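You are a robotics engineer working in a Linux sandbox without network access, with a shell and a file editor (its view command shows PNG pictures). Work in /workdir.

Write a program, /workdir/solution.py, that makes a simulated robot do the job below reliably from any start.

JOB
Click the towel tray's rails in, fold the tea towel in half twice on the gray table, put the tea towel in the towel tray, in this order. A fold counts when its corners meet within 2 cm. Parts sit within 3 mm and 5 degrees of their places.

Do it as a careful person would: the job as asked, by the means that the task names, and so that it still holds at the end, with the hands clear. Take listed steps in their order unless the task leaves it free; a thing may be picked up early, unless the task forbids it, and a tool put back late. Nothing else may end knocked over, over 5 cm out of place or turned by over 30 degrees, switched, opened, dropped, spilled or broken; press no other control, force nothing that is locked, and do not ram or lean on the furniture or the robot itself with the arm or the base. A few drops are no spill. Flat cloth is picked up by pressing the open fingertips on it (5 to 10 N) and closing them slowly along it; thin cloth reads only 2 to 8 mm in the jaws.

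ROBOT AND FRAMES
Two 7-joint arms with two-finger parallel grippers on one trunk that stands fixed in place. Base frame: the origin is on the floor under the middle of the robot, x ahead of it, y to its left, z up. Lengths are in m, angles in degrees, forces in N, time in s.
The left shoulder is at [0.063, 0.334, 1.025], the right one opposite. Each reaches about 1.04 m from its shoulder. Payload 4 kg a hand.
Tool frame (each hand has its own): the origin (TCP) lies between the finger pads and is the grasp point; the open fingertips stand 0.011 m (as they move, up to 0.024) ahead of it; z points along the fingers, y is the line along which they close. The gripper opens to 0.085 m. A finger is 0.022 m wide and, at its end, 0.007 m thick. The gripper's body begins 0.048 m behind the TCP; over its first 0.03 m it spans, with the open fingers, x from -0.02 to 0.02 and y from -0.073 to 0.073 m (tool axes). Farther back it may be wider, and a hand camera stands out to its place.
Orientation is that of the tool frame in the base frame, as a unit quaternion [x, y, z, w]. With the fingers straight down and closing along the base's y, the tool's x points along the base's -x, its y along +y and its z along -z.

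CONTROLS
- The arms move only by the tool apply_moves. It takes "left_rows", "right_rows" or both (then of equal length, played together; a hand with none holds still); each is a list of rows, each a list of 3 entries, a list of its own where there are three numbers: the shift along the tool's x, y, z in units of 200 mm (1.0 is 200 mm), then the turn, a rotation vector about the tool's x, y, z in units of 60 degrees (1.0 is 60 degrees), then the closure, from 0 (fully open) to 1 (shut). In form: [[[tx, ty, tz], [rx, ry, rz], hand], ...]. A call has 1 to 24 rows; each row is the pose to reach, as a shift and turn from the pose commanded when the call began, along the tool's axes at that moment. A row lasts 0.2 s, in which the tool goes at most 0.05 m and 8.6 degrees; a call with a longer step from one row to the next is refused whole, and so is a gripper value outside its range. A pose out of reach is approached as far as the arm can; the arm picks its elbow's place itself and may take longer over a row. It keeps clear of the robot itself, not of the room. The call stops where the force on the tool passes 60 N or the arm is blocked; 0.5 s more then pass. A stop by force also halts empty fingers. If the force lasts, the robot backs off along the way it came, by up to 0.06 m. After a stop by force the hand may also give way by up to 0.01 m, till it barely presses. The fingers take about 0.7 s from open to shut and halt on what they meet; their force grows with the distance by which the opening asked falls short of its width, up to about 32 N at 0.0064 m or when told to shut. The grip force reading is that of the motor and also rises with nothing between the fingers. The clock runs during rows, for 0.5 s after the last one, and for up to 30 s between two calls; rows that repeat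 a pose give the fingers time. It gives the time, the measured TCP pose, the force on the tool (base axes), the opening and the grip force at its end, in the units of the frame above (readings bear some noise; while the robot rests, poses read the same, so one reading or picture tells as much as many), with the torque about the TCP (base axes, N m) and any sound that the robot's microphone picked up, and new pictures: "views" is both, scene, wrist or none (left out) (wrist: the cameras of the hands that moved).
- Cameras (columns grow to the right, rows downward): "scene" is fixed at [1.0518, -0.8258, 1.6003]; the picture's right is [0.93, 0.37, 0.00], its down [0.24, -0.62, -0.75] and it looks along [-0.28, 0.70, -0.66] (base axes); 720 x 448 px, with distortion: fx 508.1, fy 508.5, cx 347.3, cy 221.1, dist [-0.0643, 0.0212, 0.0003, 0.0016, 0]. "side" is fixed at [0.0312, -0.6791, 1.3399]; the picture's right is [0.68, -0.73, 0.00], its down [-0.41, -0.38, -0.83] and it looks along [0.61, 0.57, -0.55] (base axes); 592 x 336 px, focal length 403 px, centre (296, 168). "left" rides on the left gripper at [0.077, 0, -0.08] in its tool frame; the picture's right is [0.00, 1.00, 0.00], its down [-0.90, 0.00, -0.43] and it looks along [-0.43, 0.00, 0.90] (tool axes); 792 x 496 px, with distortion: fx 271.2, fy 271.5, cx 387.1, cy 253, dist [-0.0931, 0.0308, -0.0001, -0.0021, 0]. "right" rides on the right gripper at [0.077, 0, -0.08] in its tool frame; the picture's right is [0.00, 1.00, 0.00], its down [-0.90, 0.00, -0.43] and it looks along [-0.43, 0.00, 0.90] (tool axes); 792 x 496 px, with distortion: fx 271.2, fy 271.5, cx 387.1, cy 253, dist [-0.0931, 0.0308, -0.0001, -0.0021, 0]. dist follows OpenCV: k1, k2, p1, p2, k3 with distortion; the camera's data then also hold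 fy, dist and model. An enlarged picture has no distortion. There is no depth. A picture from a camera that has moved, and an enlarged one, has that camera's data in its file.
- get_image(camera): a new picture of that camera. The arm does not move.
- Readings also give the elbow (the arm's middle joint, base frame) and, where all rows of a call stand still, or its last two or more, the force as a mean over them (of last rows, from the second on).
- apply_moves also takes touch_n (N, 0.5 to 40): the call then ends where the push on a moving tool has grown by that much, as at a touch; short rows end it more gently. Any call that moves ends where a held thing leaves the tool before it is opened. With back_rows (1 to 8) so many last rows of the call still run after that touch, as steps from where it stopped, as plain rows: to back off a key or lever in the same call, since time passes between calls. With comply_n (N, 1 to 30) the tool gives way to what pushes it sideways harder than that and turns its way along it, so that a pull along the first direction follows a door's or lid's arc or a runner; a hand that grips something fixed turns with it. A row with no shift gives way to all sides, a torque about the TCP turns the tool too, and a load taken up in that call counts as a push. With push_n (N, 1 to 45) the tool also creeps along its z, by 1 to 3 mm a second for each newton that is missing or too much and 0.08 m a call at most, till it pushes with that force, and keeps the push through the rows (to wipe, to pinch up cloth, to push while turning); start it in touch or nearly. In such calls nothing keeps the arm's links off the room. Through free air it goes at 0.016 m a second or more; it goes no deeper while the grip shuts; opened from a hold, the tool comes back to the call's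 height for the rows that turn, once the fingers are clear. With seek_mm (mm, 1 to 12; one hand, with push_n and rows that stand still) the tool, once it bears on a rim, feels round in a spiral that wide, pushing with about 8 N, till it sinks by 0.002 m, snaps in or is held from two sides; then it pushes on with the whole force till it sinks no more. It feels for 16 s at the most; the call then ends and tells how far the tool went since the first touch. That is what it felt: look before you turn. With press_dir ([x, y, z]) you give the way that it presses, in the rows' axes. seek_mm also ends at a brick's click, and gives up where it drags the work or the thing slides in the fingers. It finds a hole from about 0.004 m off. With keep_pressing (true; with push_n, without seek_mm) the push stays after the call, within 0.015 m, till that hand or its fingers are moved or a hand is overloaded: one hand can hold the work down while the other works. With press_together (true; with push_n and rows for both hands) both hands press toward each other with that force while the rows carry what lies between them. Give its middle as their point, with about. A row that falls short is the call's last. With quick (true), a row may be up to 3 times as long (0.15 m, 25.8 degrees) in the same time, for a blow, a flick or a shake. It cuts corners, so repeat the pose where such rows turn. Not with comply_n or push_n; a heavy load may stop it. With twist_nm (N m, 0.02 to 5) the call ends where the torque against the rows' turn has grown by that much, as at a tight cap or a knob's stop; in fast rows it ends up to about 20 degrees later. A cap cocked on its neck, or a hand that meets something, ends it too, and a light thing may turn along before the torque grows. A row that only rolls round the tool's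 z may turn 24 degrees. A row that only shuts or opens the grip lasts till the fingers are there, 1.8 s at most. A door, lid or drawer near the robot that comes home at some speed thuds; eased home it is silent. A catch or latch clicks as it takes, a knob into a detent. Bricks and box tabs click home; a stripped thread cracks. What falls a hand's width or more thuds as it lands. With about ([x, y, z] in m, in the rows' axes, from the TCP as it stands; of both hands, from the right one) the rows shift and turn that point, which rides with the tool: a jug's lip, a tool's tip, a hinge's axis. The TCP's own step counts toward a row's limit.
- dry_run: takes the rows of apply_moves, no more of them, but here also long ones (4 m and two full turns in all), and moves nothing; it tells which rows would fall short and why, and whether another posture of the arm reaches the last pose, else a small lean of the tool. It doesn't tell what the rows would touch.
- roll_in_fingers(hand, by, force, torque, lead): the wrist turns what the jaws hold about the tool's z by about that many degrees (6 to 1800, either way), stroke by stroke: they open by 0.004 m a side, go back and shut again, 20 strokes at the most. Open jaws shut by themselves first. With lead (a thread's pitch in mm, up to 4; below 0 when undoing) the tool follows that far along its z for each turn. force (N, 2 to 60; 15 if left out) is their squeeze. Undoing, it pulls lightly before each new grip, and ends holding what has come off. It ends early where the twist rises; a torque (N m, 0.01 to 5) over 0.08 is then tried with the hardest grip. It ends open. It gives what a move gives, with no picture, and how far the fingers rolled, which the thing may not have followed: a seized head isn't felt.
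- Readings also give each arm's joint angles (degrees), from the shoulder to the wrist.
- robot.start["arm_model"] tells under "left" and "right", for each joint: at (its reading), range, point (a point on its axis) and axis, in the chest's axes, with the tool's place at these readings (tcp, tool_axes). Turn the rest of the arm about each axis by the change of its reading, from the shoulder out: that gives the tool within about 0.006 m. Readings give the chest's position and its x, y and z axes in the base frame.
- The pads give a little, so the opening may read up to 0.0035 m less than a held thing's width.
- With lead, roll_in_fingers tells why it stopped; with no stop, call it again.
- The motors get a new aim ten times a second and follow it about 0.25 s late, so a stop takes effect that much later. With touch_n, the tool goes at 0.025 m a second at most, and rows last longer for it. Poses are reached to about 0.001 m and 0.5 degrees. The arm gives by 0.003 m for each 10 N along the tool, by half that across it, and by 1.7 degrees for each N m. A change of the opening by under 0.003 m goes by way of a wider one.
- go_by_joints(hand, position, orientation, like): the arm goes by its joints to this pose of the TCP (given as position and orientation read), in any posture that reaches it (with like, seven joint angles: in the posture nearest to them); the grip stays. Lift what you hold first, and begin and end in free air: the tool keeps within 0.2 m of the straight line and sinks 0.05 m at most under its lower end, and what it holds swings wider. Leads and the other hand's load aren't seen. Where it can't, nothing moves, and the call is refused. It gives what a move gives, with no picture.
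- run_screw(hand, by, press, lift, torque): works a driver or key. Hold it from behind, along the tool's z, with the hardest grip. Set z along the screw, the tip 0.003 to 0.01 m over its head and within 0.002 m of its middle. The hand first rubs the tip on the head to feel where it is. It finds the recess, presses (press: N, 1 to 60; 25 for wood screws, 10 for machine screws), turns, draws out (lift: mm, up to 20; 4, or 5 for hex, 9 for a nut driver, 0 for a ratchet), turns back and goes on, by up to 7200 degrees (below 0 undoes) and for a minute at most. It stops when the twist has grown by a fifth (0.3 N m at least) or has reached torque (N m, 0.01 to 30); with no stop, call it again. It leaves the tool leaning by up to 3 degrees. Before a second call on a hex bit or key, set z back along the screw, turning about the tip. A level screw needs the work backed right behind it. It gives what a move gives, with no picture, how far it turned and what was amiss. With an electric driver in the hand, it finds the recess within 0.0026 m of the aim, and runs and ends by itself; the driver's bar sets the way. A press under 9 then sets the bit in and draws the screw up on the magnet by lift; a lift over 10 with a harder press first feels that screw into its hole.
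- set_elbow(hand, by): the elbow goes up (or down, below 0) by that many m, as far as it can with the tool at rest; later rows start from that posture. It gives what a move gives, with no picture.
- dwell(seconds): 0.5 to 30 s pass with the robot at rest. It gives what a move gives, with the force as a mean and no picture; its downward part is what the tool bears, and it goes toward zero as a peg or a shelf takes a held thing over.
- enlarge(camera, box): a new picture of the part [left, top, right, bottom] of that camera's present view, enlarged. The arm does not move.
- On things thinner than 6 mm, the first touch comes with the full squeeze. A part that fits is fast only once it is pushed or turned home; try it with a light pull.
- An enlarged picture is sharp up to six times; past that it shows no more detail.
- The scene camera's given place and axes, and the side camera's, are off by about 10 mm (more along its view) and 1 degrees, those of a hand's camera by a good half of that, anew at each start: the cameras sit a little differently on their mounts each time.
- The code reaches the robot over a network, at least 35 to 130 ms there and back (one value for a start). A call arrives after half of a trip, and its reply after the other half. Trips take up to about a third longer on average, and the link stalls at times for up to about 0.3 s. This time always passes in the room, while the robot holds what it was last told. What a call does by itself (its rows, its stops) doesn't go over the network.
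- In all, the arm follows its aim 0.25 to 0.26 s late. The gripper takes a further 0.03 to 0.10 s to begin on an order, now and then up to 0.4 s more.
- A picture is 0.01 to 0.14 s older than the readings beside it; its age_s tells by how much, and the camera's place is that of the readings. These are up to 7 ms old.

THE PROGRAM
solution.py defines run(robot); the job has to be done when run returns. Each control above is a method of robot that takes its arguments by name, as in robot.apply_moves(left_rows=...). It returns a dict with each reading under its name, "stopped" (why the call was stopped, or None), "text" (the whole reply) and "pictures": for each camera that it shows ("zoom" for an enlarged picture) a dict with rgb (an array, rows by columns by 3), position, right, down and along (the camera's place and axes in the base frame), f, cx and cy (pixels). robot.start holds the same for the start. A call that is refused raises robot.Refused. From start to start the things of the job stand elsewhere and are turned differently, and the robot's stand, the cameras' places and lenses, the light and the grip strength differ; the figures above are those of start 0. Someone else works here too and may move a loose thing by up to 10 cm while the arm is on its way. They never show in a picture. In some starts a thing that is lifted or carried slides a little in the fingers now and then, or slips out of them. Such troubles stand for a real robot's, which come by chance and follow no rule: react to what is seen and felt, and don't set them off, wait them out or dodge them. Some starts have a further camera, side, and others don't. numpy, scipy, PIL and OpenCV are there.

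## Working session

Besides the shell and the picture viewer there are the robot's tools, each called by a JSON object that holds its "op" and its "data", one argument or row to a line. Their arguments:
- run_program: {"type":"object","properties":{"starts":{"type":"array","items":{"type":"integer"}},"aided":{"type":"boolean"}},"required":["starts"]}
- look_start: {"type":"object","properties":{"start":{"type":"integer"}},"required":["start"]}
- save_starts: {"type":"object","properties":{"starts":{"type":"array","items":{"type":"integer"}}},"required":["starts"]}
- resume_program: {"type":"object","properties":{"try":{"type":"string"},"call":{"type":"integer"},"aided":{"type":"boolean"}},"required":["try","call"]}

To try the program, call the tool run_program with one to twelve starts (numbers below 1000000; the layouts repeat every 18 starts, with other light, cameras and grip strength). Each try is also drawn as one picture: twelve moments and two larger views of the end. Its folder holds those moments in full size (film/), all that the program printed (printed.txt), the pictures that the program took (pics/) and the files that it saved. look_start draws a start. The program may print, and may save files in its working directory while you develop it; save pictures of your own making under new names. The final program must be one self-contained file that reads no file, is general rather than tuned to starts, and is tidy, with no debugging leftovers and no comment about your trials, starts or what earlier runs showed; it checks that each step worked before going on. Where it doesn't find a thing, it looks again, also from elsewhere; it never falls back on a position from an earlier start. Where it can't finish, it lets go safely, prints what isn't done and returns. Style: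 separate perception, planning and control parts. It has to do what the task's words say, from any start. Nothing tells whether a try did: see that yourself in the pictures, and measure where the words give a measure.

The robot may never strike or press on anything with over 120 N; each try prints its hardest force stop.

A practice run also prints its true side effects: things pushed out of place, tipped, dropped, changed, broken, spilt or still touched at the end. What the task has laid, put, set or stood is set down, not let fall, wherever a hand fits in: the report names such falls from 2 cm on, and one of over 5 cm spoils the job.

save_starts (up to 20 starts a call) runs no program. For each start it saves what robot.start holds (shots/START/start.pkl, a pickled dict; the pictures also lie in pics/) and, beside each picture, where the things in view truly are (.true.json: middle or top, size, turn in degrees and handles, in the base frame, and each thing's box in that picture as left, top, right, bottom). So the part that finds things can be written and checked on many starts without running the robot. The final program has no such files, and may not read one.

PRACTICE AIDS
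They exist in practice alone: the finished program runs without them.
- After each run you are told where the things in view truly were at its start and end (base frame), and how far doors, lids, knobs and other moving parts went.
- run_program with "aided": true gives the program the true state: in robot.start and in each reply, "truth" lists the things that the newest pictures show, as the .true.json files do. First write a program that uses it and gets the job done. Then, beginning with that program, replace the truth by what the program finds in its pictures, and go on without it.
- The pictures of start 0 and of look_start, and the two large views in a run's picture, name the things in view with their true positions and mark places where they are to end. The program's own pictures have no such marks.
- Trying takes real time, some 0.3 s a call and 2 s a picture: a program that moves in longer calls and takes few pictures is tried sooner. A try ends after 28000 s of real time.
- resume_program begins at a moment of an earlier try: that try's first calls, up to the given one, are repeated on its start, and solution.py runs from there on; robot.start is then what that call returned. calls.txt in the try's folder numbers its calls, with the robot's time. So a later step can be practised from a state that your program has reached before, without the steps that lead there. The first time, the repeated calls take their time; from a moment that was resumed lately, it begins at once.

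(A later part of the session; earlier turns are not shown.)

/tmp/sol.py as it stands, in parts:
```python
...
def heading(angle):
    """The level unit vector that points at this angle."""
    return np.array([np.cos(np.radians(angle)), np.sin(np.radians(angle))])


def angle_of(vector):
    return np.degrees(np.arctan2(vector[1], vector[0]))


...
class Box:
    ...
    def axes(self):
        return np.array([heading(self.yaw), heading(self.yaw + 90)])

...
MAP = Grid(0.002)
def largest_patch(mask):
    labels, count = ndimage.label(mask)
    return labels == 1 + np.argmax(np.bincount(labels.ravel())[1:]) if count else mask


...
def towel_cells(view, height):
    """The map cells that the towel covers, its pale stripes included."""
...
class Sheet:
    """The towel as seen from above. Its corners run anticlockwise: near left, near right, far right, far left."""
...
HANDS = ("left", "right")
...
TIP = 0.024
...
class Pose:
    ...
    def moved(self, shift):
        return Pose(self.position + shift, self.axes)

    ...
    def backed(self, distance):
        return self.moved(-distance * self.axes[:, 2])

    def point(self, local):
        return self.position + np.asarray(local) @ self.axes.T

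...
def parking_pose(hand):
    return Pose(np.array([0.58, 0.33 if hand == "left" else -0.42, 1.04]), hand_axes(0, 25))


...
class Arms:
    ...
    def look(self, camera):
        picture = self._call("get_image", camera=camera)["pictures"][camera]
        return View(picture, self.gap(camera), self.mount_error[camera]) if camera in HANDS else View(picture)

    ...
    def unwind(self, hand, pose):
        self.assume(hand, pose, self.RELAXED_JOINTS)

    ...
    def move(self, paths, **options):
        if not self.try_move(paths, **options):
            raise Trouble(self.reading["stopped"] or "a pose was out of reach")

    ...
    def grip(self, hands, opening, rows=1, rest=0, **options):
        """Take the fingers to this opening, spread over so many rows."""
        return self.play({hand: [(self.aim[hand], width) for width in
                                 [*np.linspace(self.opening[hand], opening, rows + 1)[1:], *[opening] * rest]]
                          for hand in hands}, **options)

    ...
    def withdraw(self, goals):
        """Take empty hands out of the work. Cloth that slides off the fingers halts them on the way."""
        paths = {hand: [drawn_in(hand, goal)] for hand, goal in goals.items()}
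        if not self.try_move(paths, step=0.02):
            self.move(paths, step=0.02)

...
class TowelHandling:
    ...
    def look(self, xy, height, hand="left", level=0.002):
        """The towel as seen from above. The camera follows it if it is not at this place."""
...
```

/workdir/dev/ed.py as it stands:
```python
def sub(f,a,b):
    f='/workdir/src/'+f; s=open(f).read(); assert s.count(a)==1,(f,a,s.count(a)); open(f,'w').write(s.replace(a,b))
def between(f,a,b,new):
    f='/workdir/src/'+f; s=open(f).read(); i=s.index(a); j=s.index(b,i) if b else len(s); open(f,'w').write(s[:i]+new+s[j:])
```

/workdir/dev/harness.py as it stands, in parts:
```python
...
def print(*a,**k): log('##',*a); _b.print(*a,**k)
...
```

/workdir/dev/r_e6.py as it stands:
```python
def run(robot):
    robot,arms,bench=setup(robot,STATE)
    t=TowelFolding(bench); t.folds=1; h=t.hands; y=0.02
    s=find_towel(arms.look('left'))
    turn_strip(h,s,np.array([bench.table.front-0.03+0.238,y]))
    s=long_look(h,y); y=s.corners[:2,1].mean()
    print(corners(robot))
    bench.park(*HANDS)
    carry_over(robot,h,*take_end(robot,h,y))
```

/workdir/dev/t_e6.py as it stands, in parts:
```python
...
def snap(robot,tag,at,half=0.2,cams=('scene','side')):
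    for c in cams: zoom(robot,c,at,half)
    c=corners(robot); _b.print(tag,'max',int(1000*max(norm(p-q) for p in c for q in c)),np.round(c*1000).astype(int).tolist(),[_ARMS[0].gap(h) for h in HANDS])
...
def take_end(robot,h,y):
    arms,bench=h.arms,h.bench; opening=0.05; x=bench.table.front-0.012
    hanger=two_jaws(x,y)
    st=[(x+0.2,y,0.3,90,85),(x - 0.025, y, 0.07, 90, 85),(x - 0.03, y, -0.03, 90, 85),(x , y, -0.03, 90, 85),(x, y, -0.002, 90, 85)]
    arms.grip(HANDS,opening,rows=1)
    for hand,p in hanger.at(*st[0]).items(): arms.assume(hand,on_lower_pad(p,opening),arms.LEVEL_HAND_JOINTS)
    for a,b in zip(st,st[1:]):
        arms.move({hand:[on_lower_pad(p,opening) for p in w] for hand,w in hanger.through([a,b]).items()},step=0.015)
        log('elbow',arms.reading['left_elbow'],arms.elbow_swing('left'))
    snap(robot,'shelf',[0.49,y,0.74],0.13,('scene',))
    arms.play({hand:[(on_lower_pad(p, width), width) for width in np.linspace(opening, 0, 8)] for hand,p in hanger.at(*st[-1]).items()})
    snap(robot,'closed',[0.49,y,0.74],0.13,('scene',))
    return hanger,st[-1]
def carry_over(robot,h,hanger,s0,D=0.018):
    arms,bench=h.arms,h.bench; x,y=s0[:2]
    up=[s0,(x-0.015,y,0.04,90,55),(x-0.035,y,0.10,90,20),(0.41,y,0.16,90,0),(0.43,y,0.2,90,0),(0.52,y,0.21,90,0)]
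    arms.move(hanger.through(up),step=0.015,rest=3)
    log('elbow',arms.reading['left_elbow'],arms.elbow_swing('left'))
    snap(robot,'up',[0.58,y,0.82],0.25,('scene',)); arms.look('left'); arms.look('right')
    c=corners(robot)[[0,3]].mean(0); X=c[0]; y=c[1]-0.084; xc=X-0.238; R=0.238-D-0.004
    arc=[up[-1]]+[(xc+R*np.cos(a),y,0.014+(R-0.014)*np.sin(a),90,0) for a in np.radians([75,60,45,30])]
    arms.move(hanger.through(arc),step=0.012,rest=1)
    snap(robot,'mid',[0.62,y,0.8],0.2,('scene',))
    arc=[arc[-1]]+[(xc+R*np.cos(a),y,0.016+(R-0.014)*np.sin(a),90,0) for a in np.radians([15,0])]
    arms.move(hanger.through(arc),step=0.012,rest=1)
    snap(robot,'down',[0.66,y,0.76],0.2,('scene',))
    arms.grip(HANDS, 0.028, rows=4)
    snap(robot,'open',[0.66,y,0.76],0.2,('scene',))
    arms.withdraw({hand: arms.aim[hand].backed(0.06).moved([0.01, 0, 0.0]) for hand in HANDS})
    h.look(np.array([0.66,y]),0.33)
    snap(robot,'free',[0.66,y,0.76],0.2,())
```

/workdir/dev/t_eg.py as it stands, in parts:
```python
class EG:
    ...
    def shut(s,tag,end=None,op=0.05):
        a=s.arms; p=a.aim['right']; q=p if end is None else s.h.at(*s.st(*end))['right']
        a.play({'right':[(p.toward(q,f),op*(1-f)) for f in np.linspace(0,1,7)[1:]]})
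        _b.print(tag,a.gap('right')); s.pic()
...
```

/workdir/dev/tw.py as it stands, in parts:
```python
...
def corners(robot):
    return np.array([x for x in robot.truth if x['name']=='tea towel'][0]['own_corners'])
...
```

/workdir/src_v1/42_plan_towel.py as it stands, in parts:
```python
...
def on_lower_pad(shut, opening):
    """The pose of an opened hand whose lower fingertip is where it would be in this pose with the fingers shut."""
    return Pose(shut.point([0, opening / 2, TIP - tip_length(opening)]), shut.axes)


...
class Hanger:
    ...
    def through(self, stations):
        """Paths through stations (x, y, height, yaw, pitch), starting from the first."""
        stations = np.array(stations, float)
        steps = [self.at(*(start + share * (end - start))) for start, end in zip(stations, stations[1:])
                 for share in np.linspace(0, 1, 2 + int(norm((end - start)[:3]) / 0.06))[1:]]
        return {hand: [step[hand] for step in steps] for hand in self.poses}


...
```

View /workdir/v/m.png

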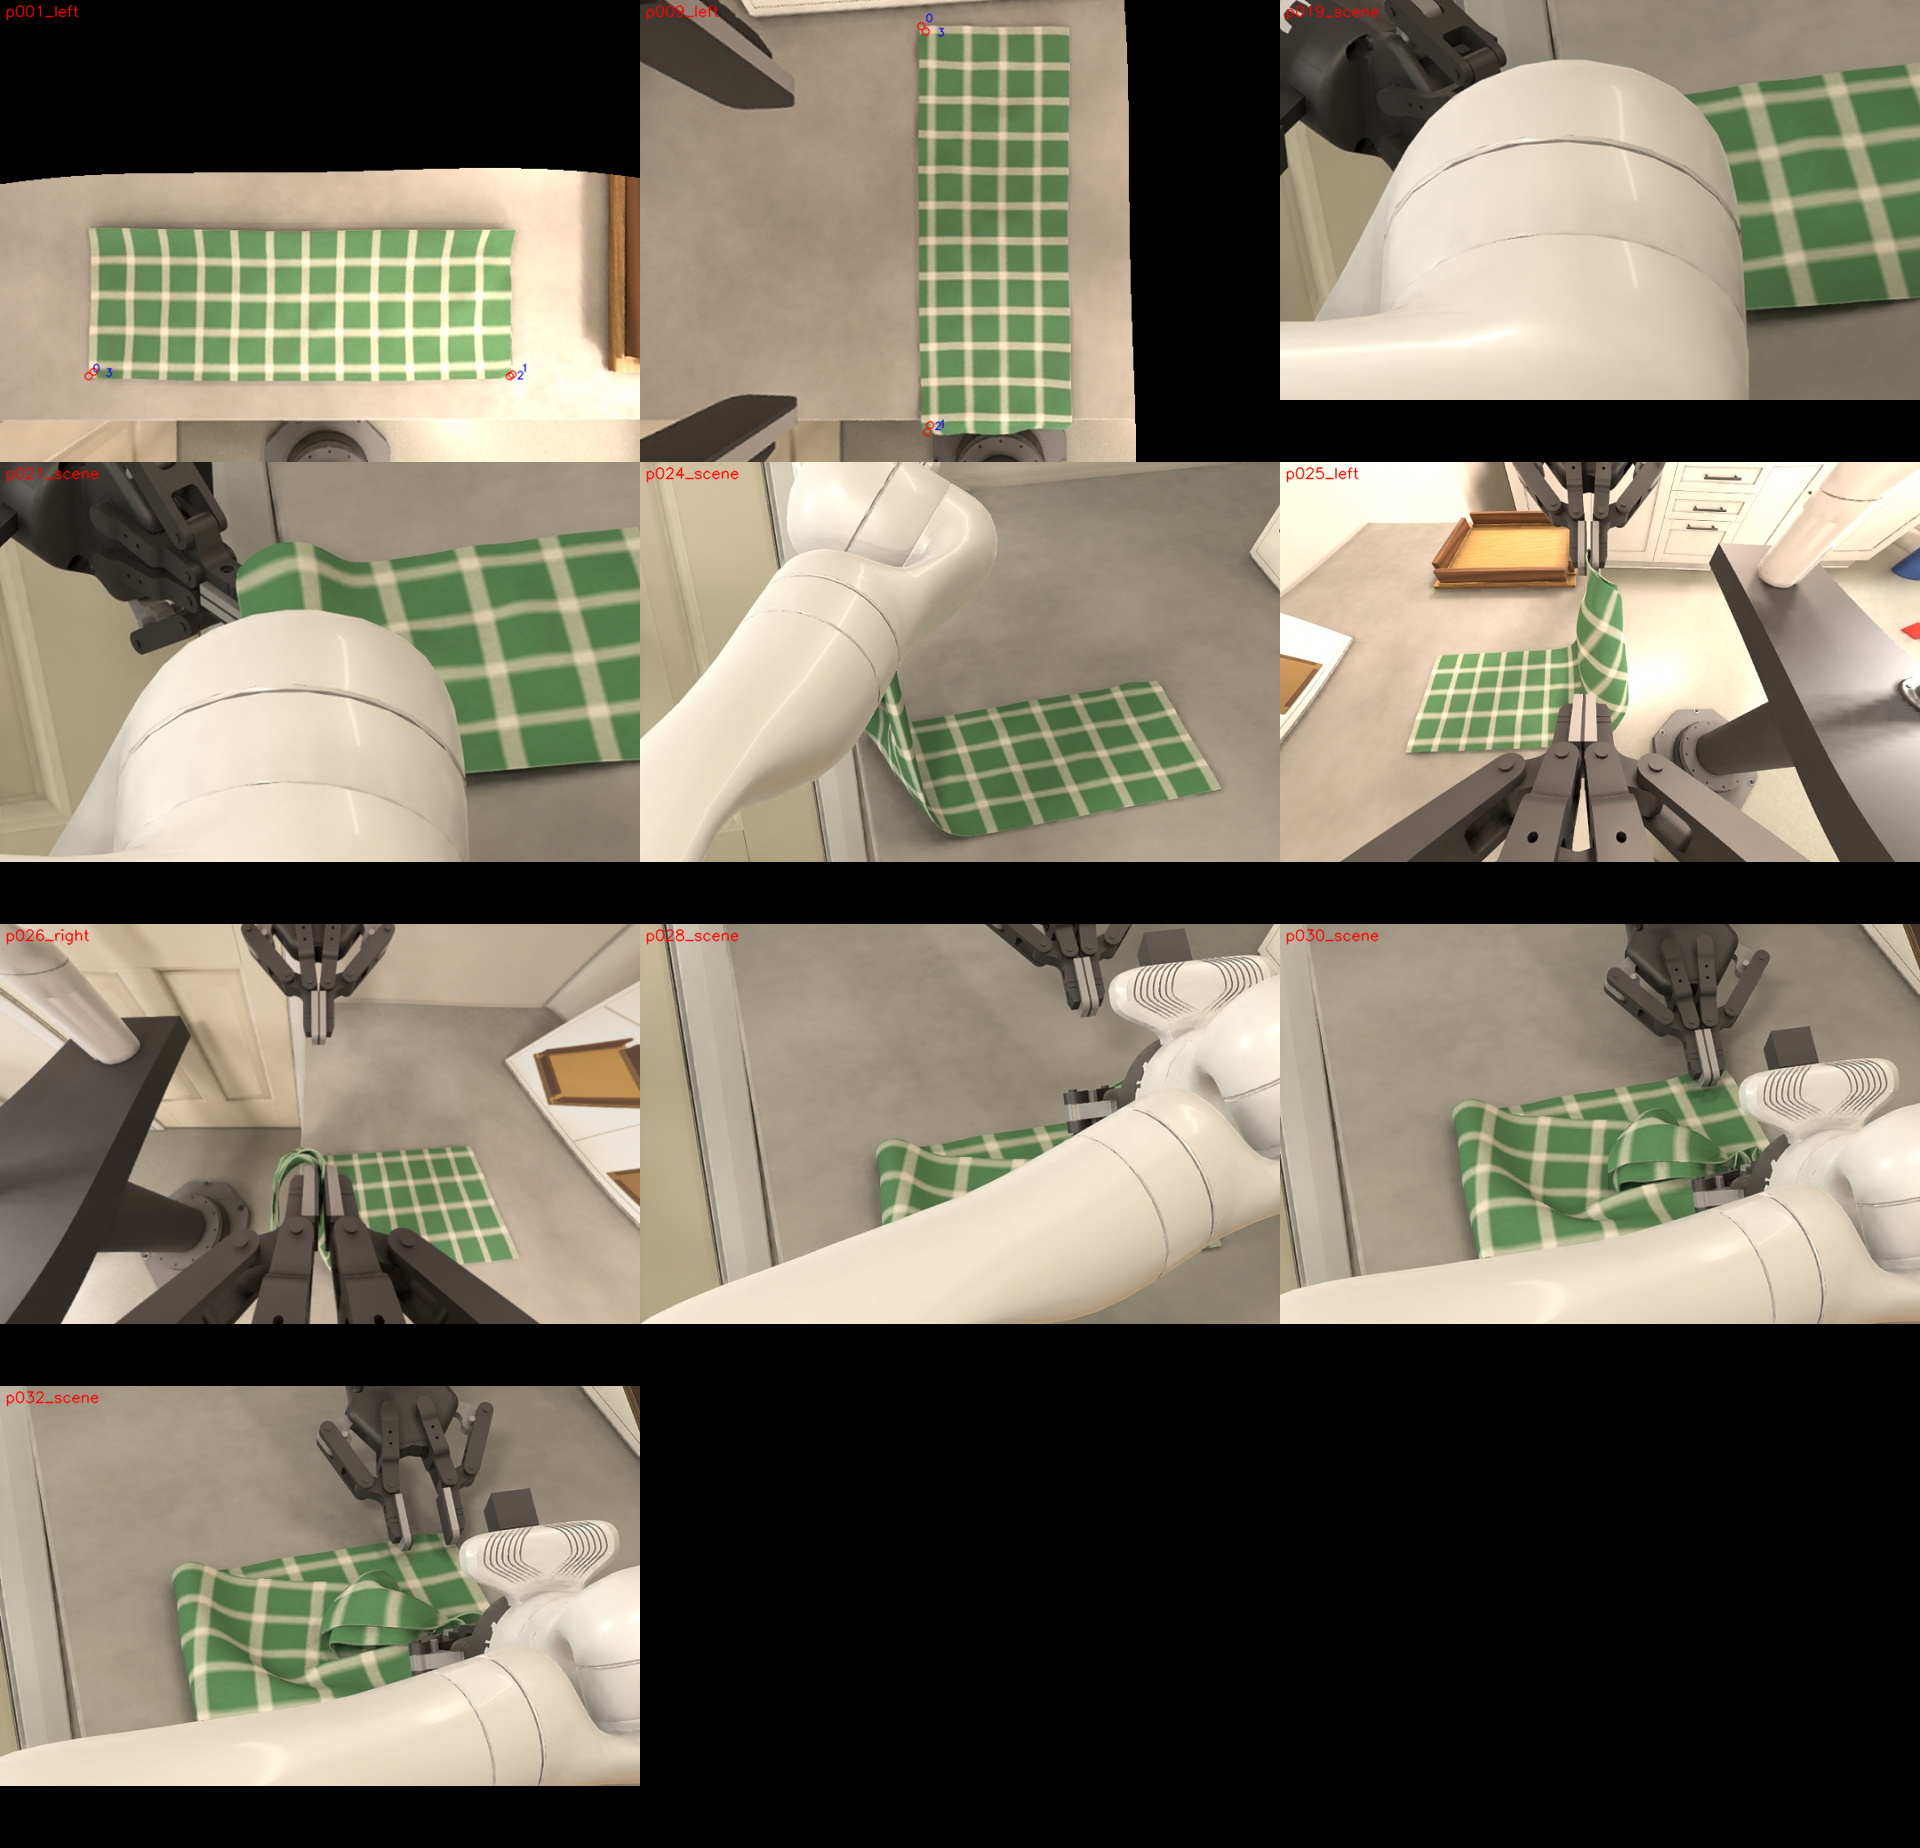

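```bash
cd /workdir && PYTHONPATH=dev python3 - <<'E'
from ed import *
sub('42_plan_towel.py','shut.point([0, opening / 2, TIP','shut.point([0, np.sign(shut.axes[2, 1]) * opening / 2, TIP')
sub('../dev/t_e6.py',"    h.look(np.array([0.66,y]),0.33)\n","""    arms.move(hanger.through([(0.75,y,0.1,90,0),(0.68,y,0.2,90,0)]) if 0 else {hand:[arms.aim[hand].moved([-0.08,0,0.18])] for hand in HANDS})
    for hand in HANDS: arms.unwind(hand,parking_pose(hand))
    h.look(np.array([0.66,y]),0.33)
""")
sub('../dev/t_e6.py',"snap(robot,'shelf',[0.49,y,0.74],0.13,('scene',))","snap(robot,'shelf',[0.49,y,0.74],0.13,('side',)); arms.look('left'); arms.look('right')")
sub('../dev/t_e6.py',"snap(robot,'closed',[0.49,y,0.74],0.13,('scene',))","snap(robot,'closed',[0.49,y,0.74],0.13,('side',))")
sub('../dev/t_e6.py',"snap(robot,'mid',[0.62,y,0.8],0.2,('scene',))","snap(robot,'mid',[0.62,y,0.8],0.2,('side',)); arms.look('left')")
sub('../dev/t_e6.py',"snap(robot,'down',[0.66,y,0.76],0.2,('scene',))","snap(robot,'down',[0.66,y,0.76],0.2,('scene',)); arms.look('left')")
E
cat dev/t_e6.py dev/r_e6.py | ./mkt 059_start15; ls runs/059_start15/pics | head -5
```

```text
000_left.json
000_left.png
000_right.json
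000_right.png
000_scene.json
```

```bash
cd /workdir; ls runs | tail -3; ls runs/059_start15/pics | grep side | head -2; grep -n "np.sign(shut" solution.py; tail -32 solution.py
```

```text
066_start15
067_start15
068_start15
000_side.json
000_side.png
903:    return Pose(shut.point([0, np.sign(shut.axes[2, 1]) * opening / 2, TIP - tip_length(opening)]), shut.axes)
    arms.play({hand:[(on_lower_pad(p, width), width) for width in np.linspace(opening, 0, 8)] for hand,p in hanger.at(*st[-1]).items()})
    snap(robot,'closed',[0.49,y,0.74],0.13,('side',))
    return hanger,st[-1]
def carry_over(robot,h,hanger,s0,D=0.018):
    arms,bench=h.arms,h.bench; x,y=s0[:2]
    up=[s0,(x-0.015,y,0.04,90,55),(x-0.035,y,0.10,90,20),(0.41,y,0.16,90,0),(0.43,y,0.2,90,0),(0.52,y,0.21,90,0)]
    arms.move(hanger.through(up),step=0.015,rest=3)
    log('elbow',arms.reading['left_elbow'],arms.elbow_swing('left'))
    snap(robot,'up',[0.58,y,0.82],0.25,('scene',)); arms.look('left'); arms.look('right')
    c=corners(robot)[[0,3]].mean(0); X=c[0]; y=c[1]-0.084; xc=X-0.238; R=0.238-D-0.004
    arc=[up[-1]]+[(xc+R*np.cos(a),y,0.014+(R-0.014)*np.sin(a),90,0) for a in np.radians([75,60,45,30])]
    arms.move(hanger.through(arc),step=0.012,rest=1)
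    snap(robot,'mid',[0.62,y,0.8],0.2,('side',)); arms.look('left')
    arc=[arc[-1]]+[(xc+R*np.cos(a),y,0.016+(R-0.014)*np.sin(a),90,0) for a in np.radians([15,0])]
    arms.move(hanger.through(arc),step=0.012,rest=1)
    snap(robot,'down',[0.66,y,0.76],0.2,('scene',)); arms.look('left')
    arms.grip(HANDS, 0.028, rows=4)
    snap(robot,'open',[0.66,y,0.76],0.2,('scene',))
    arms.withdraw({hand: arms.aim[hand].backed(0.06).moved([0.01, 0, 0.0]) for hand in HANDS})
    arms.move(hanger.through([(0.75,y,0.1,90,0),(0.68,y,0.2,90,0)]) if 0 else {hand:[arms.aim[hand].moved([-0.08,0,0.18])] for hand in HANDS})
    for hand in HANDS: arms.unwind(hand,parking_pose(hand))
    h.look(np.array([0.66,y]),0.33)
    snap(robot,'free',[0.66,y,0.76],0.2,())
def run(robot):
    robot,arms,bench=setup(robot,STATE)
    t=TowelFolding(bench); t.folds=1; h=t.hands; y=0.02
    s=find_towel(arms.look('left'))
    turn_strip(h,s,np.array([bench.table.front-0.03+0.238,y]))
    s=long_look(h,y); y=s.corners[:2,1].mean()
    print(corners(robot))
    bench.park(*HANDS)
    carry_over(robot,h,*take_end(robot,h,y))
```

{"op": "resume_program", "data": {
  "try": "059_start15",
  "call": 366,
  "aided": true
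}}

```text
start 15: the program ran to its end; ended at 768 s after 43 calls; force stops 0; side effects: none; picture: runs/069_start15/film.png
truly, at the start (base frame, m): long rail middle [0.678, 0.438, 0.757], turned 80.0 degrees; long rail middle [0.763, 0.352, 0.757], turned -85.0 degrees; short rail middle [0.656, 0.218, 0.757], turned 156.0 degrees; short rail middle [0.719, -0.182, 0.757], turned 30.0 degrees; tea towel middle [0.797, 0.05, 0.759], its own corners [[0.691, 0.141, 0.741], [0.729, -0.023, 0.741], [0.914, -0.037, 0.741], [0.843, 0.186, 0.741]], 24% lying open; gray table top [0.845, -0.025, 0.74], turned -90.0 degrees; towel tray top [0.71, -0.4, 0.749], turned -90.0 degrees; door lever middle [0.339, 0.572, 1.021], turned to -0.0 degrees (shut 0.0, open 40.0); towel tray middle [0.71, -0.4, 0.747], turned -90.0 degrees
truly, at the end (base frame, m): long rail middle [0.711, -0.276, 0.766], turned -90.0 degrees; long rail middle [0.71, -0.526, 0.766], turned 90.0 degrees; short rail middle [0.861, -0.402, 0.766], turned -90.0 degrees; short rail middle [0.561, -0.4, 0.766], turned 90.0 degrees; tea towel middle [0.673, 0.037, 0.744], its own corners [[0.773, 0.122, 0.743], [0.716, 0.112, 0.754], [0.687, 0.1, 0.752], [0.77, 0.116, 0.741]], 24% lying open; gray table top [0.845, -0.025, 0.74], turned -90.0 degrees; towel tray top [0.711, -0.401, 0.749], turned -90.0 degrees; towel tray middle [0.711, -0.401, 0.747], turned -90.0 degrees
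truly, parts that move: door lever turns from 0 (shut) to 40 (open) degrees: -0 at the start, -0 to -0 on the way, -0 at the end
[[0.941 0.104 0.743]
 [0.476 0.101 0.726]
 [0.477 0.099 0.716]
 [0.937 0.099 0.741]]
shelf max 471 [[941, 104, 743], [470, 97, 756], [471, 96, 743], [937, 99, 741]] [0.05, 0.05]
closed max 475 [[941, 104, 743], [470, 96, 743], [466, 82, 743], [937, 99, 741]] [0.003, 0.0109]
up max 343 [[776, 121, 743], [520, 96, 963], [520, 82, 969], [773, 116, 741]] [0.0029, 0.0108]
mid max 143 [[776, 121, 743], [724, 112, 869], [724, 97, 875], [773, 116, 741]] [0.0029, 0.0108]
down max 48 [[778, 120, 743], [753, 111, 771], [753, 97, 777], [774, 115, 741]] [0.0029, 0.0108]
open max 46 [[771, 122, 743], [752, 110, 784], [754, 112, 772], [768, 117, 741]] [0.0282, 0.0279]
free max 89 [[773, 122, 743], [716, 112, 754], [687, 100, 752], [770, 116, 741]] [0.0851, 0.0848]
```

```bash
cd /workdir && cut -c1-330 runs/069_start15/log.txt | sed 's/, /,/g' | grep -v towel | tail -22; ./show 069_start15 3 660 $(seq 19 60)
```

```text
elbow [0.4677,0.4214,0.9801] 10.981321938482486
16 t=720/62  L [0.4754,0.094,0.7358] F[-0.9,0.0,0.4] g0.0502 J[-10,93,-5,122,65,-97,120] | R [0.4766,-0.0553,0.7355] F[0.4,0.3,0.5] g0.05 J[-8,94,-11,122,61,-94,123] 
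elbow [0.4699,0.4145,1.0027] 10.422684997757967
17 t=721/64  L [0.475,0.094,0.7645] F[0.7,0.0,-0.9] g0.05 J[-11,89,-6,126,65,-96,121] | R [0.4756,-0.0549,0.7632] F[0.3,0.3,-0.3] g0.05 J[-8,90,-12,126,60,-94,124] 
elbow [0.4719,0.4152,1.0328] 10.40038539891186
21 get_image right 
22 t=723/76  L [0.4716,0.0974,0.7426] F[0.0,0.3,6.4] g0.003 J[-11,92,-5,123,66,-97,121] | R [0.4716,-0.058,0.7393] F[-0.2,0.5,0.8] g0.0109 J[-8,94,-11,123,61,-94,124] 
24 t=729/100  L [0.4857,0.0968,0.9588] F[1.1,0.1,-0.1] g0.0029 J[-12,33,-14,107,120,-58,-47] | R [0.4869,-0.0582,0.9594] F[-0.2,0.1,0.6] g0.0108 J[-39,77,-95,106,48,42,35] 
25 t=731/107  L [0.5198,0.0971,0.9629] F[0.6,-0.4,-0.3] g0.0029 J[-11,36,-12,101,122,-60,-51] | R [0.5203,-0.0588,0.9634] F[0.3,-0.1,0.4] g0.0108 J[-37,78,-96,99,47,46,39] 
elbow [0.3008,0.3865,1.3656] 9.363542191466156
28 get_image left 
29 get_image right 
30 t=736/131  L [0.7233,0.1128,0.8689] F[-0.1,0.2,0.1] g0.0029 J[-5,66,-6,51,128,-73,-66] | R [0.7237,-0.0431,0.8688] F[0.2,0.4,-0.8] g0.0108 J[-17,91,-95,49,45,65,67] 
33 t=740/144  L [0.7526,0.1121,0.771] F[0.0,0.2,2.3] g0.0029 J[-4,80,-6,37,128,-74,-66] | R [0.754,-0.0429,0.7719] F[-0.6,0.1,2.7] g0.0108 J[-11,99,-95,35,46,67,79] 
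35 get_image left 
36 t=746/161  L [0.7531,0.1128,0.7701] F[0.5,0.6,-0.5] g0.0282 J[-4,80,-6,36,128,-75,-66] | R [0.7539,-0.0434,0.7701] F[-0.4,-0.2,-0.5] g0.0279 J[-11,99,-95,35,45,67,79] 
38 t=748/166  L [0.763,0.1621,0.8051] F[-0.2,0.0,0.4] g0.0282 J[-8,80,-4,30,129,-82,-69] | R [0.7635,-0.0925,0.8058] F[-0.1,-1.0,-0.4] g0.0279 J[-13,96,-98,32,46,74,80] 
39 t=750/168  L [0.6835,0.161,0.9837] F[-0.7,-0.9,0.4] g0.0282 J[-10,53,-6,58,130,-81,-69] | R [0.683,-0.0923,0.9845] F[-0.1,0.7,-0.2] g0.0279 J[-25,82,-100,58,42,70,58] 
40 t=758/173  L [0.5798,0.3304,1.0401] F[-0.4,-0.3,-0.6] g0.0282 J[17,13,22,98,-9,44,8] 
41 t=764/177  R [0.5807,-0.4199,1.0397] F[0.0,0.1,-0.4] g0.0279 J[-13,14,-1,96,-7,44,17] 
42 t=768/180  L [0.5897,0.0335,0.9832] F[0.3,0.1,0.2] g0.0851 J[38,42,18,57,-10,78,-23] | R [0.5794,-0.4201,1.0399] F[-0.4,-0.3,0.2] g0.0848 J[-14,14,-1,96,-7,44,17] 
sheet 1 [[0.55,0.117],[0.559,-0.059],[0.776,-0.056],[0.774,0.124]] [0.177 0.18  0.217 0.224 0.285 0.283] rag 0.011
```

View /workdir/v/m.png

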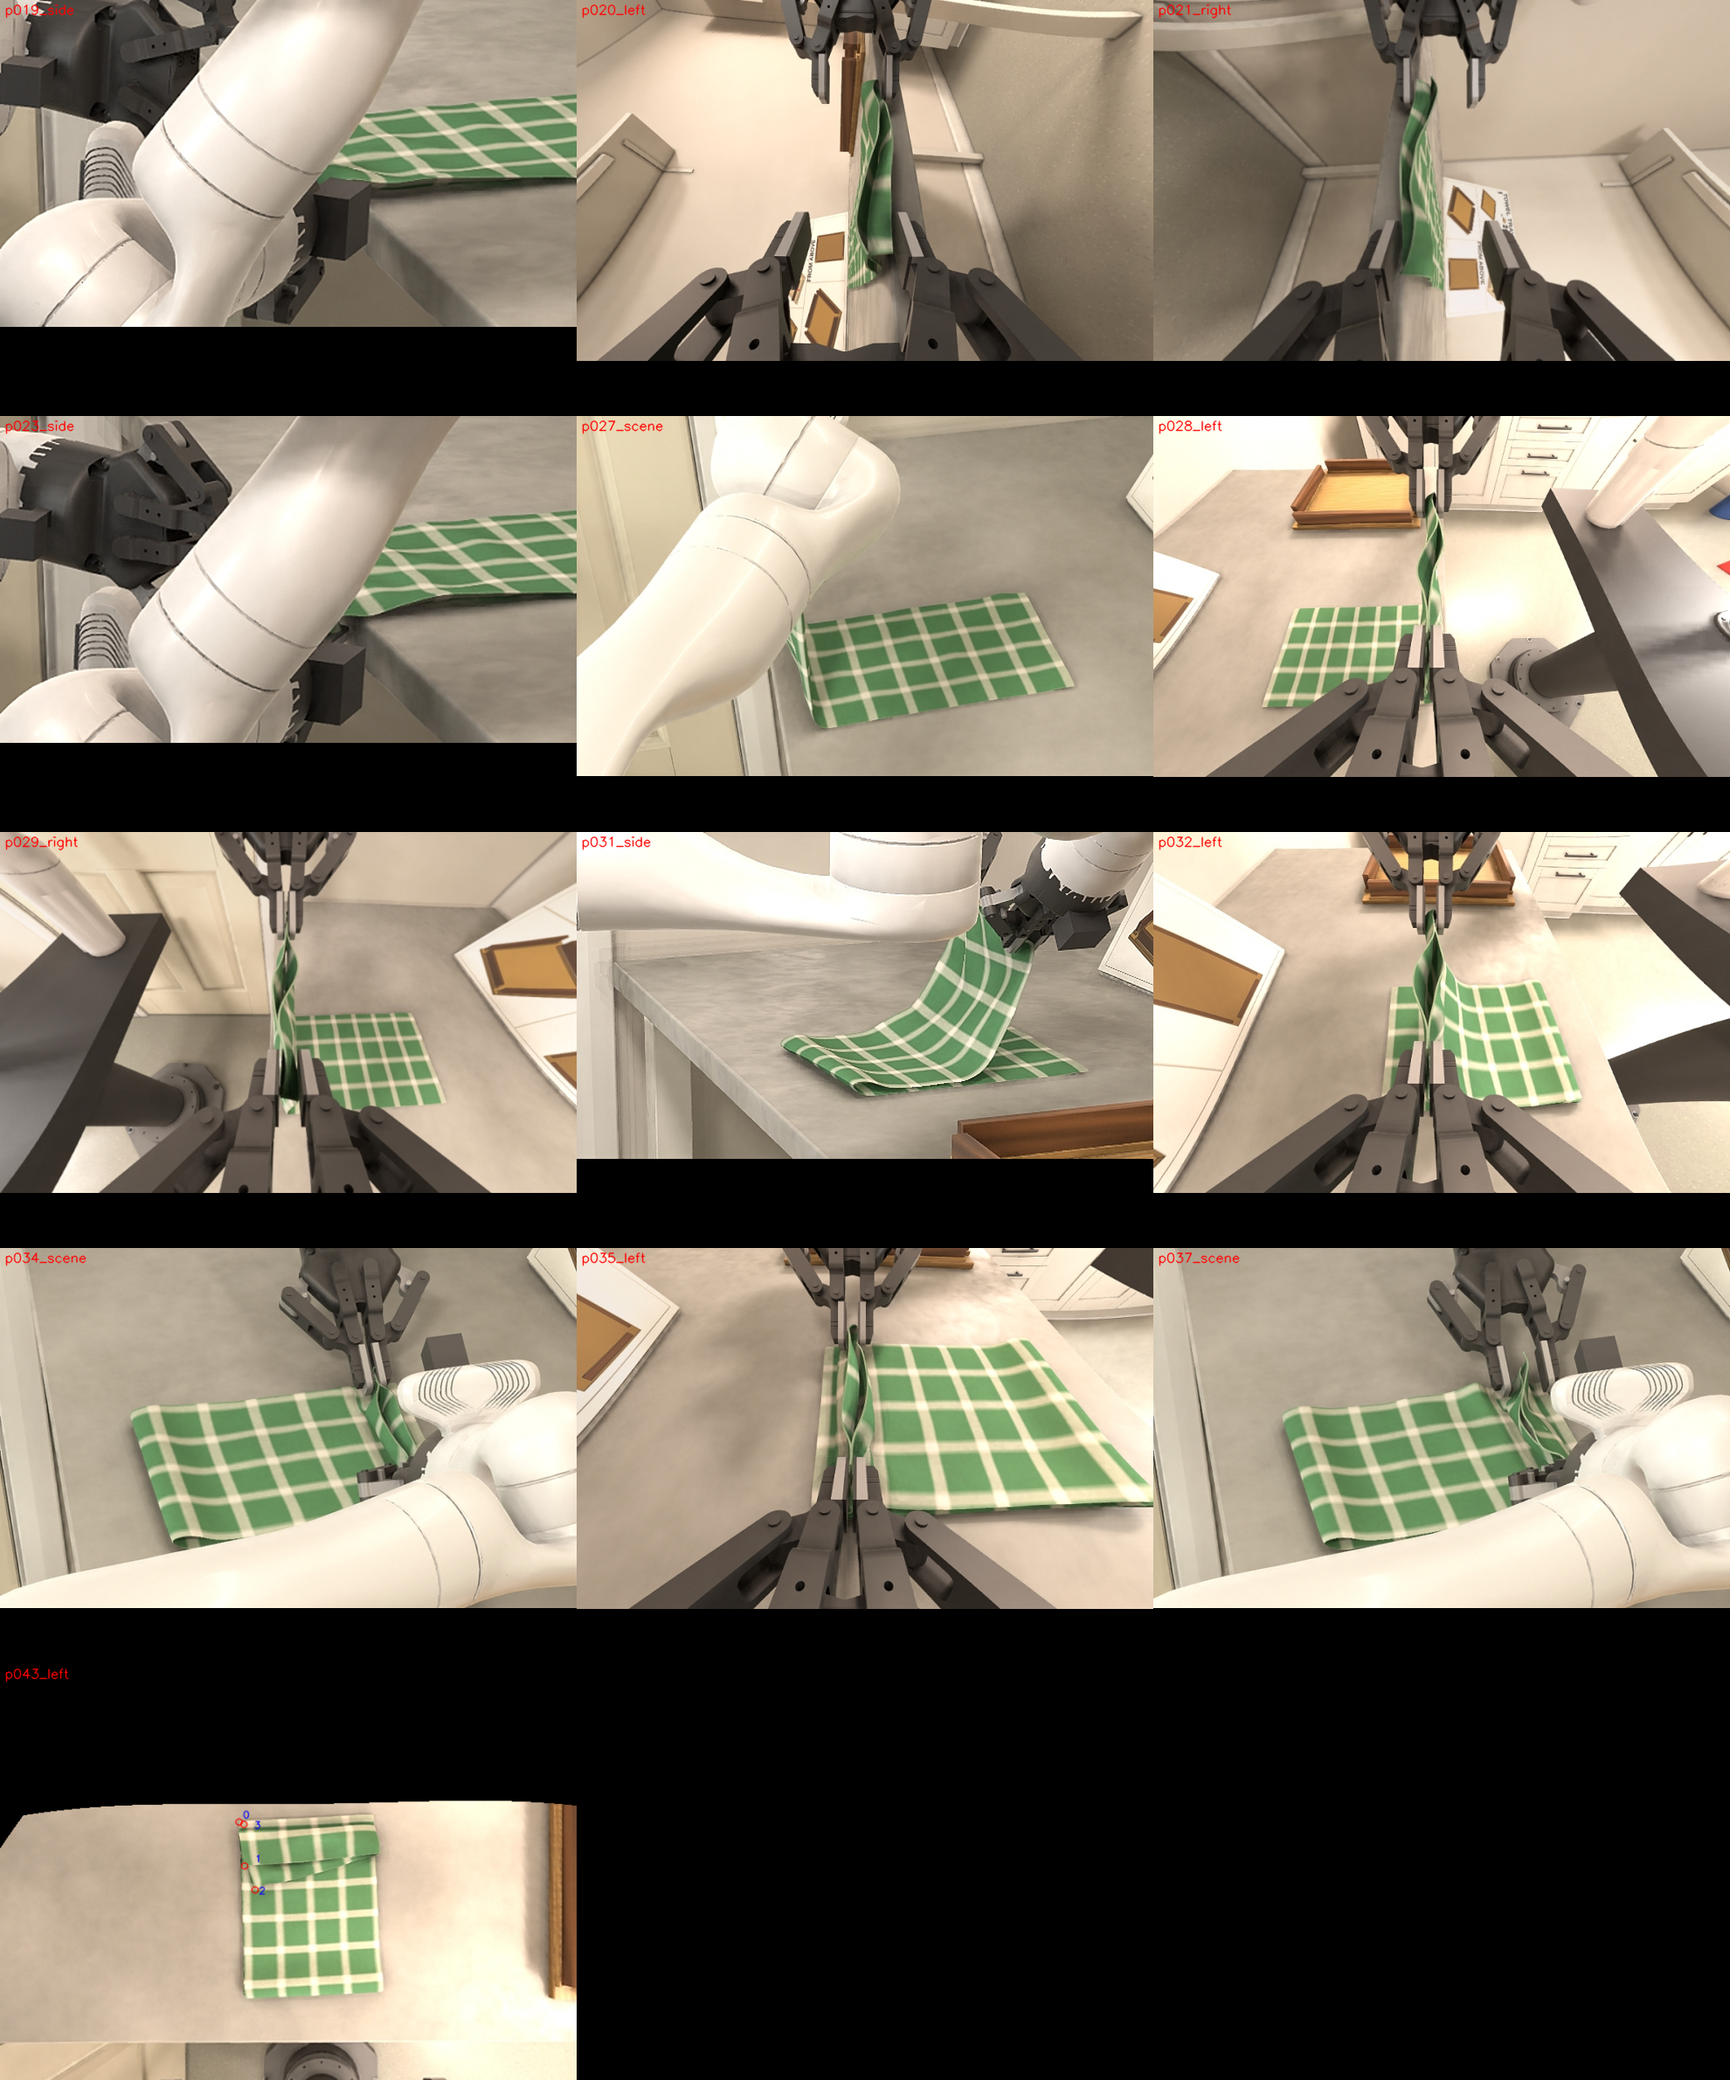

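```bash
cd /workdir && PYTHONPATH=dev python3 - <<'E'
from ed import *
between('../dev/t_e6.py','def carry_over(',None,'''def far_end(view,beyond):
    cells=towel_cells(view,0.002)&(MAP.xy[...,0]>beyond)
    return Sheet(largest_patch(cells),None).corners[2:]
def carry_over(robot,h,hanger,s0,D=0.026):
    arms,bench=h.arms,h.bench; x,y=s0[:2]
    up=[s0,(x-0.015,y,0.04,90,55),(x-0.035,y,0.10,90,20),(0.42,y,0.17,90,0),(0.44,y,0.235,90,0),(0.52,y,0.235,90,0)]
    arms.move(hanger.through(up),step=0.015,rest=3)
    ends=[far_end(arms.look(hand),0.6) for hand in HANDS]; print(ends)
    snap(robot,'up',[0.58,y,0.82],0.25,())
    right,left=np.mean(ends,axis=0); yaw=angle_of(left-right); mid=left-0.083*heading(yaw); ahead=heading(yaw-90)
    way=[up[-1]]+[(*(mid-back*ahead),z,yaw,0) for back,z in ((D+0.075,0.08),)]
    arms.move(hanger.through(way),step=0.012,rest=1)
    snap(robot,'mid',[0.62,y,0.8],0.2,('side',))
    way=[way[-1]]+[(*(mid-back*ahead),z,yaw,0) for back,z in ((D,0.022),)]
    arms.move(hanger.through(way),step=0.012,rest=1)
    snap(robot,'down',[0.66,y,0.76],0.2,('scene','side'))
    arms.grip(HANDS, 0.028, rows=4)
    snap(robot,'open',[0.66,y,0.76],0.2,('scene',))
    way=[way[-1]]+[(*(mid-back*ahead),z,yaw,0) for back,z in ((D-0.04,0.024),)]
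    arms.move(hanger.through(way),step=0.012,rest=1)
    snap(robot,'wiped',[0.66,y,0.76],0.2,('scene',))
    arms.withdraw({hand: arms.aim[hand].backed(0.06) for hand in HANDS})
    arms.move({hand:[arms.aim[hand].moved([-0.08,0,0.18])] for hand in HANDS})
    for hand in HANDS: arms.unwind(hand,parking_pose(hand))
    h.look(np.array([0.64,y]),0.33)
    snap(robot,'free',[0.64,y,0.76],0.17,('scene',))
''')
sub('../dev/t_e6.py',"snap(robot,'shelf',[0.49,y,0.74],0.13,('side',)); arms.look('left'); arms.look('right')","arms.look('right'); snap(robot,'shelf',[0.49,y,0.74],0.13,())")
sub('../dev/t_e6.py',"snap(robot,'closed',[0.49,y,0.74],0.13,('side',))","robot.enlarge(camera='right',box=[290,250,490,450]); snap(robot,'closed',[0.49,y,0.74],0.13,())")
E
cat dev/t_e6.py dev/r_e6.py | ./mkt 059_start15
```

```text
(no output)
```

{"op": "resume_program", "data": {
  "try": "059_start15",
  "call": 366,
  "aided": true
}}

```text
start 15: the program ran to its end; ended at 765 s after 42 calls; force stops 0; side effects: none; picture: runs/070_start15/film.png
truly, at the start (base frame, m): long rail middle [0.678, 0.438, 0.757], turned 80.0 degrees; long rail middle [0.763, 0.352, 0.757], turned -85.0 degrees; short rail middle [0.656, 0.218, 0.757], turned 156.0 degrees; short rail middle [0.719, -0.182, 0.757], turned 30.0 degrees; tea towel middle [0.797, 0.05, 0.759], its own corners [[0.691, 0.141, 0.741], [0.729, -0.023, 0.741], [0.914, -0.037, 0.741], [0.843, 0.186, 0.741]], 24% lying open; gray table top [0.845, -0.025, 0.74], turned -90.0 degrees; towel tray top [0.71, -0.4, 0.749], turned -90.0 degrees; door lever middle [0.339, 0.572, 1.021], turned to -0.0 degrees (shut 0.0, open 40.0); towel tray middle [0.71, -0.4, 0.747], turned -90.0 degrees
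truly, at the end (base frame, m): long rail middle [0.711, -0.276, 0.766], turned -90.0 degrees; long rail middle [0.71, -0.526, 0.766], turned 90.0 degrees; short rail middle [0.861, -0.402, 0.766], turned -90.0 degrees; short rail middle [0.561, -0.4, 0.766], turned 90.0 degrees; tea towel middle [0.646, 0.027, 0.744], its own corners [[0.757, 0.116, 0.743], [0.76, 0.101, 0.747], [0.761, 0.098, 0.748], [0.754, 0.11, 0.741]], 27% lying open; gray table top [0.845, -0.025, 0.74], turned -90.0 degrees; towel tray top [0.711, -0.401, 0.749], turned -90.0 degrees; towel tray middle [0.711, -0.401, 0.747], turned -90.0 degrees
truly, parts that move: door lever turns from 0 (shut) to 40 (open) degrees: -0 at the start, -0 to -0 on the way, -0 at the end
[[0.941 0.103 0.743]
 [0.476 0.1   0.726]
 [0.476 0.098 0.716]
 [0.938 0.098 0.741]]
shelf max 471 [[941, 103, 743], [470, 97, 755], [471, 96, 744], [938, 98, 741]] [0.0505, 0.0499]
closed max 472 [[941, 103, 743], [471, 97, 743], [469, 93, 742], [938, 98, 741]] [0.003, 0.0031]
[array([[ 0.7601, -0.055 ],
       [ 0.757 ,  0.0849]]), array([[ 0.759 , -0.0365],
       [ 0.7572,  0.1222]])]
up max 344 [[756, 115, 743], [520, 97, 987], [519, 93, 992], [752, 110, 741]] [0.0029, 0.0031]
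mid max 139 [[756, 115, 743], [657, 96, 832], [656, 92, 837], [752, 110, 741]] [0.0029, 0.0031]
down max 50 [[757, 116, 743], [732, 97, 775], [731, 93, 780], [754, 110, 741]] [0.0029, 0.0031]
open max 42 [[757, 116, 743], [742, 97, 773], [742, 93, 776], [754, 110, 741]] [0.0279, 0.028]
wiped max 19 [[757, 116, 743], [760, 101, 747], [761, 98, 748], [754, 110, 741]] [0.0279, 0.028]
free max 19 [[757, 116, 743], [760, 101, 747], [761, 98, 748], [754, 110, 741]] [0.0854, 0.0851]
```

```bash
cd /workdir && grep sheet runs/070_start15/log.txt; ./show 070_start15 3 560 $(seq 17 60)
```

```text
sheet 1 [[0.523, 0.106], [0.531, -0.068], [0.766, -0.065], [0.762, 0.119]] [0.175 0.184 0.235 0.239 0.297 0.297] rag 0.009
```

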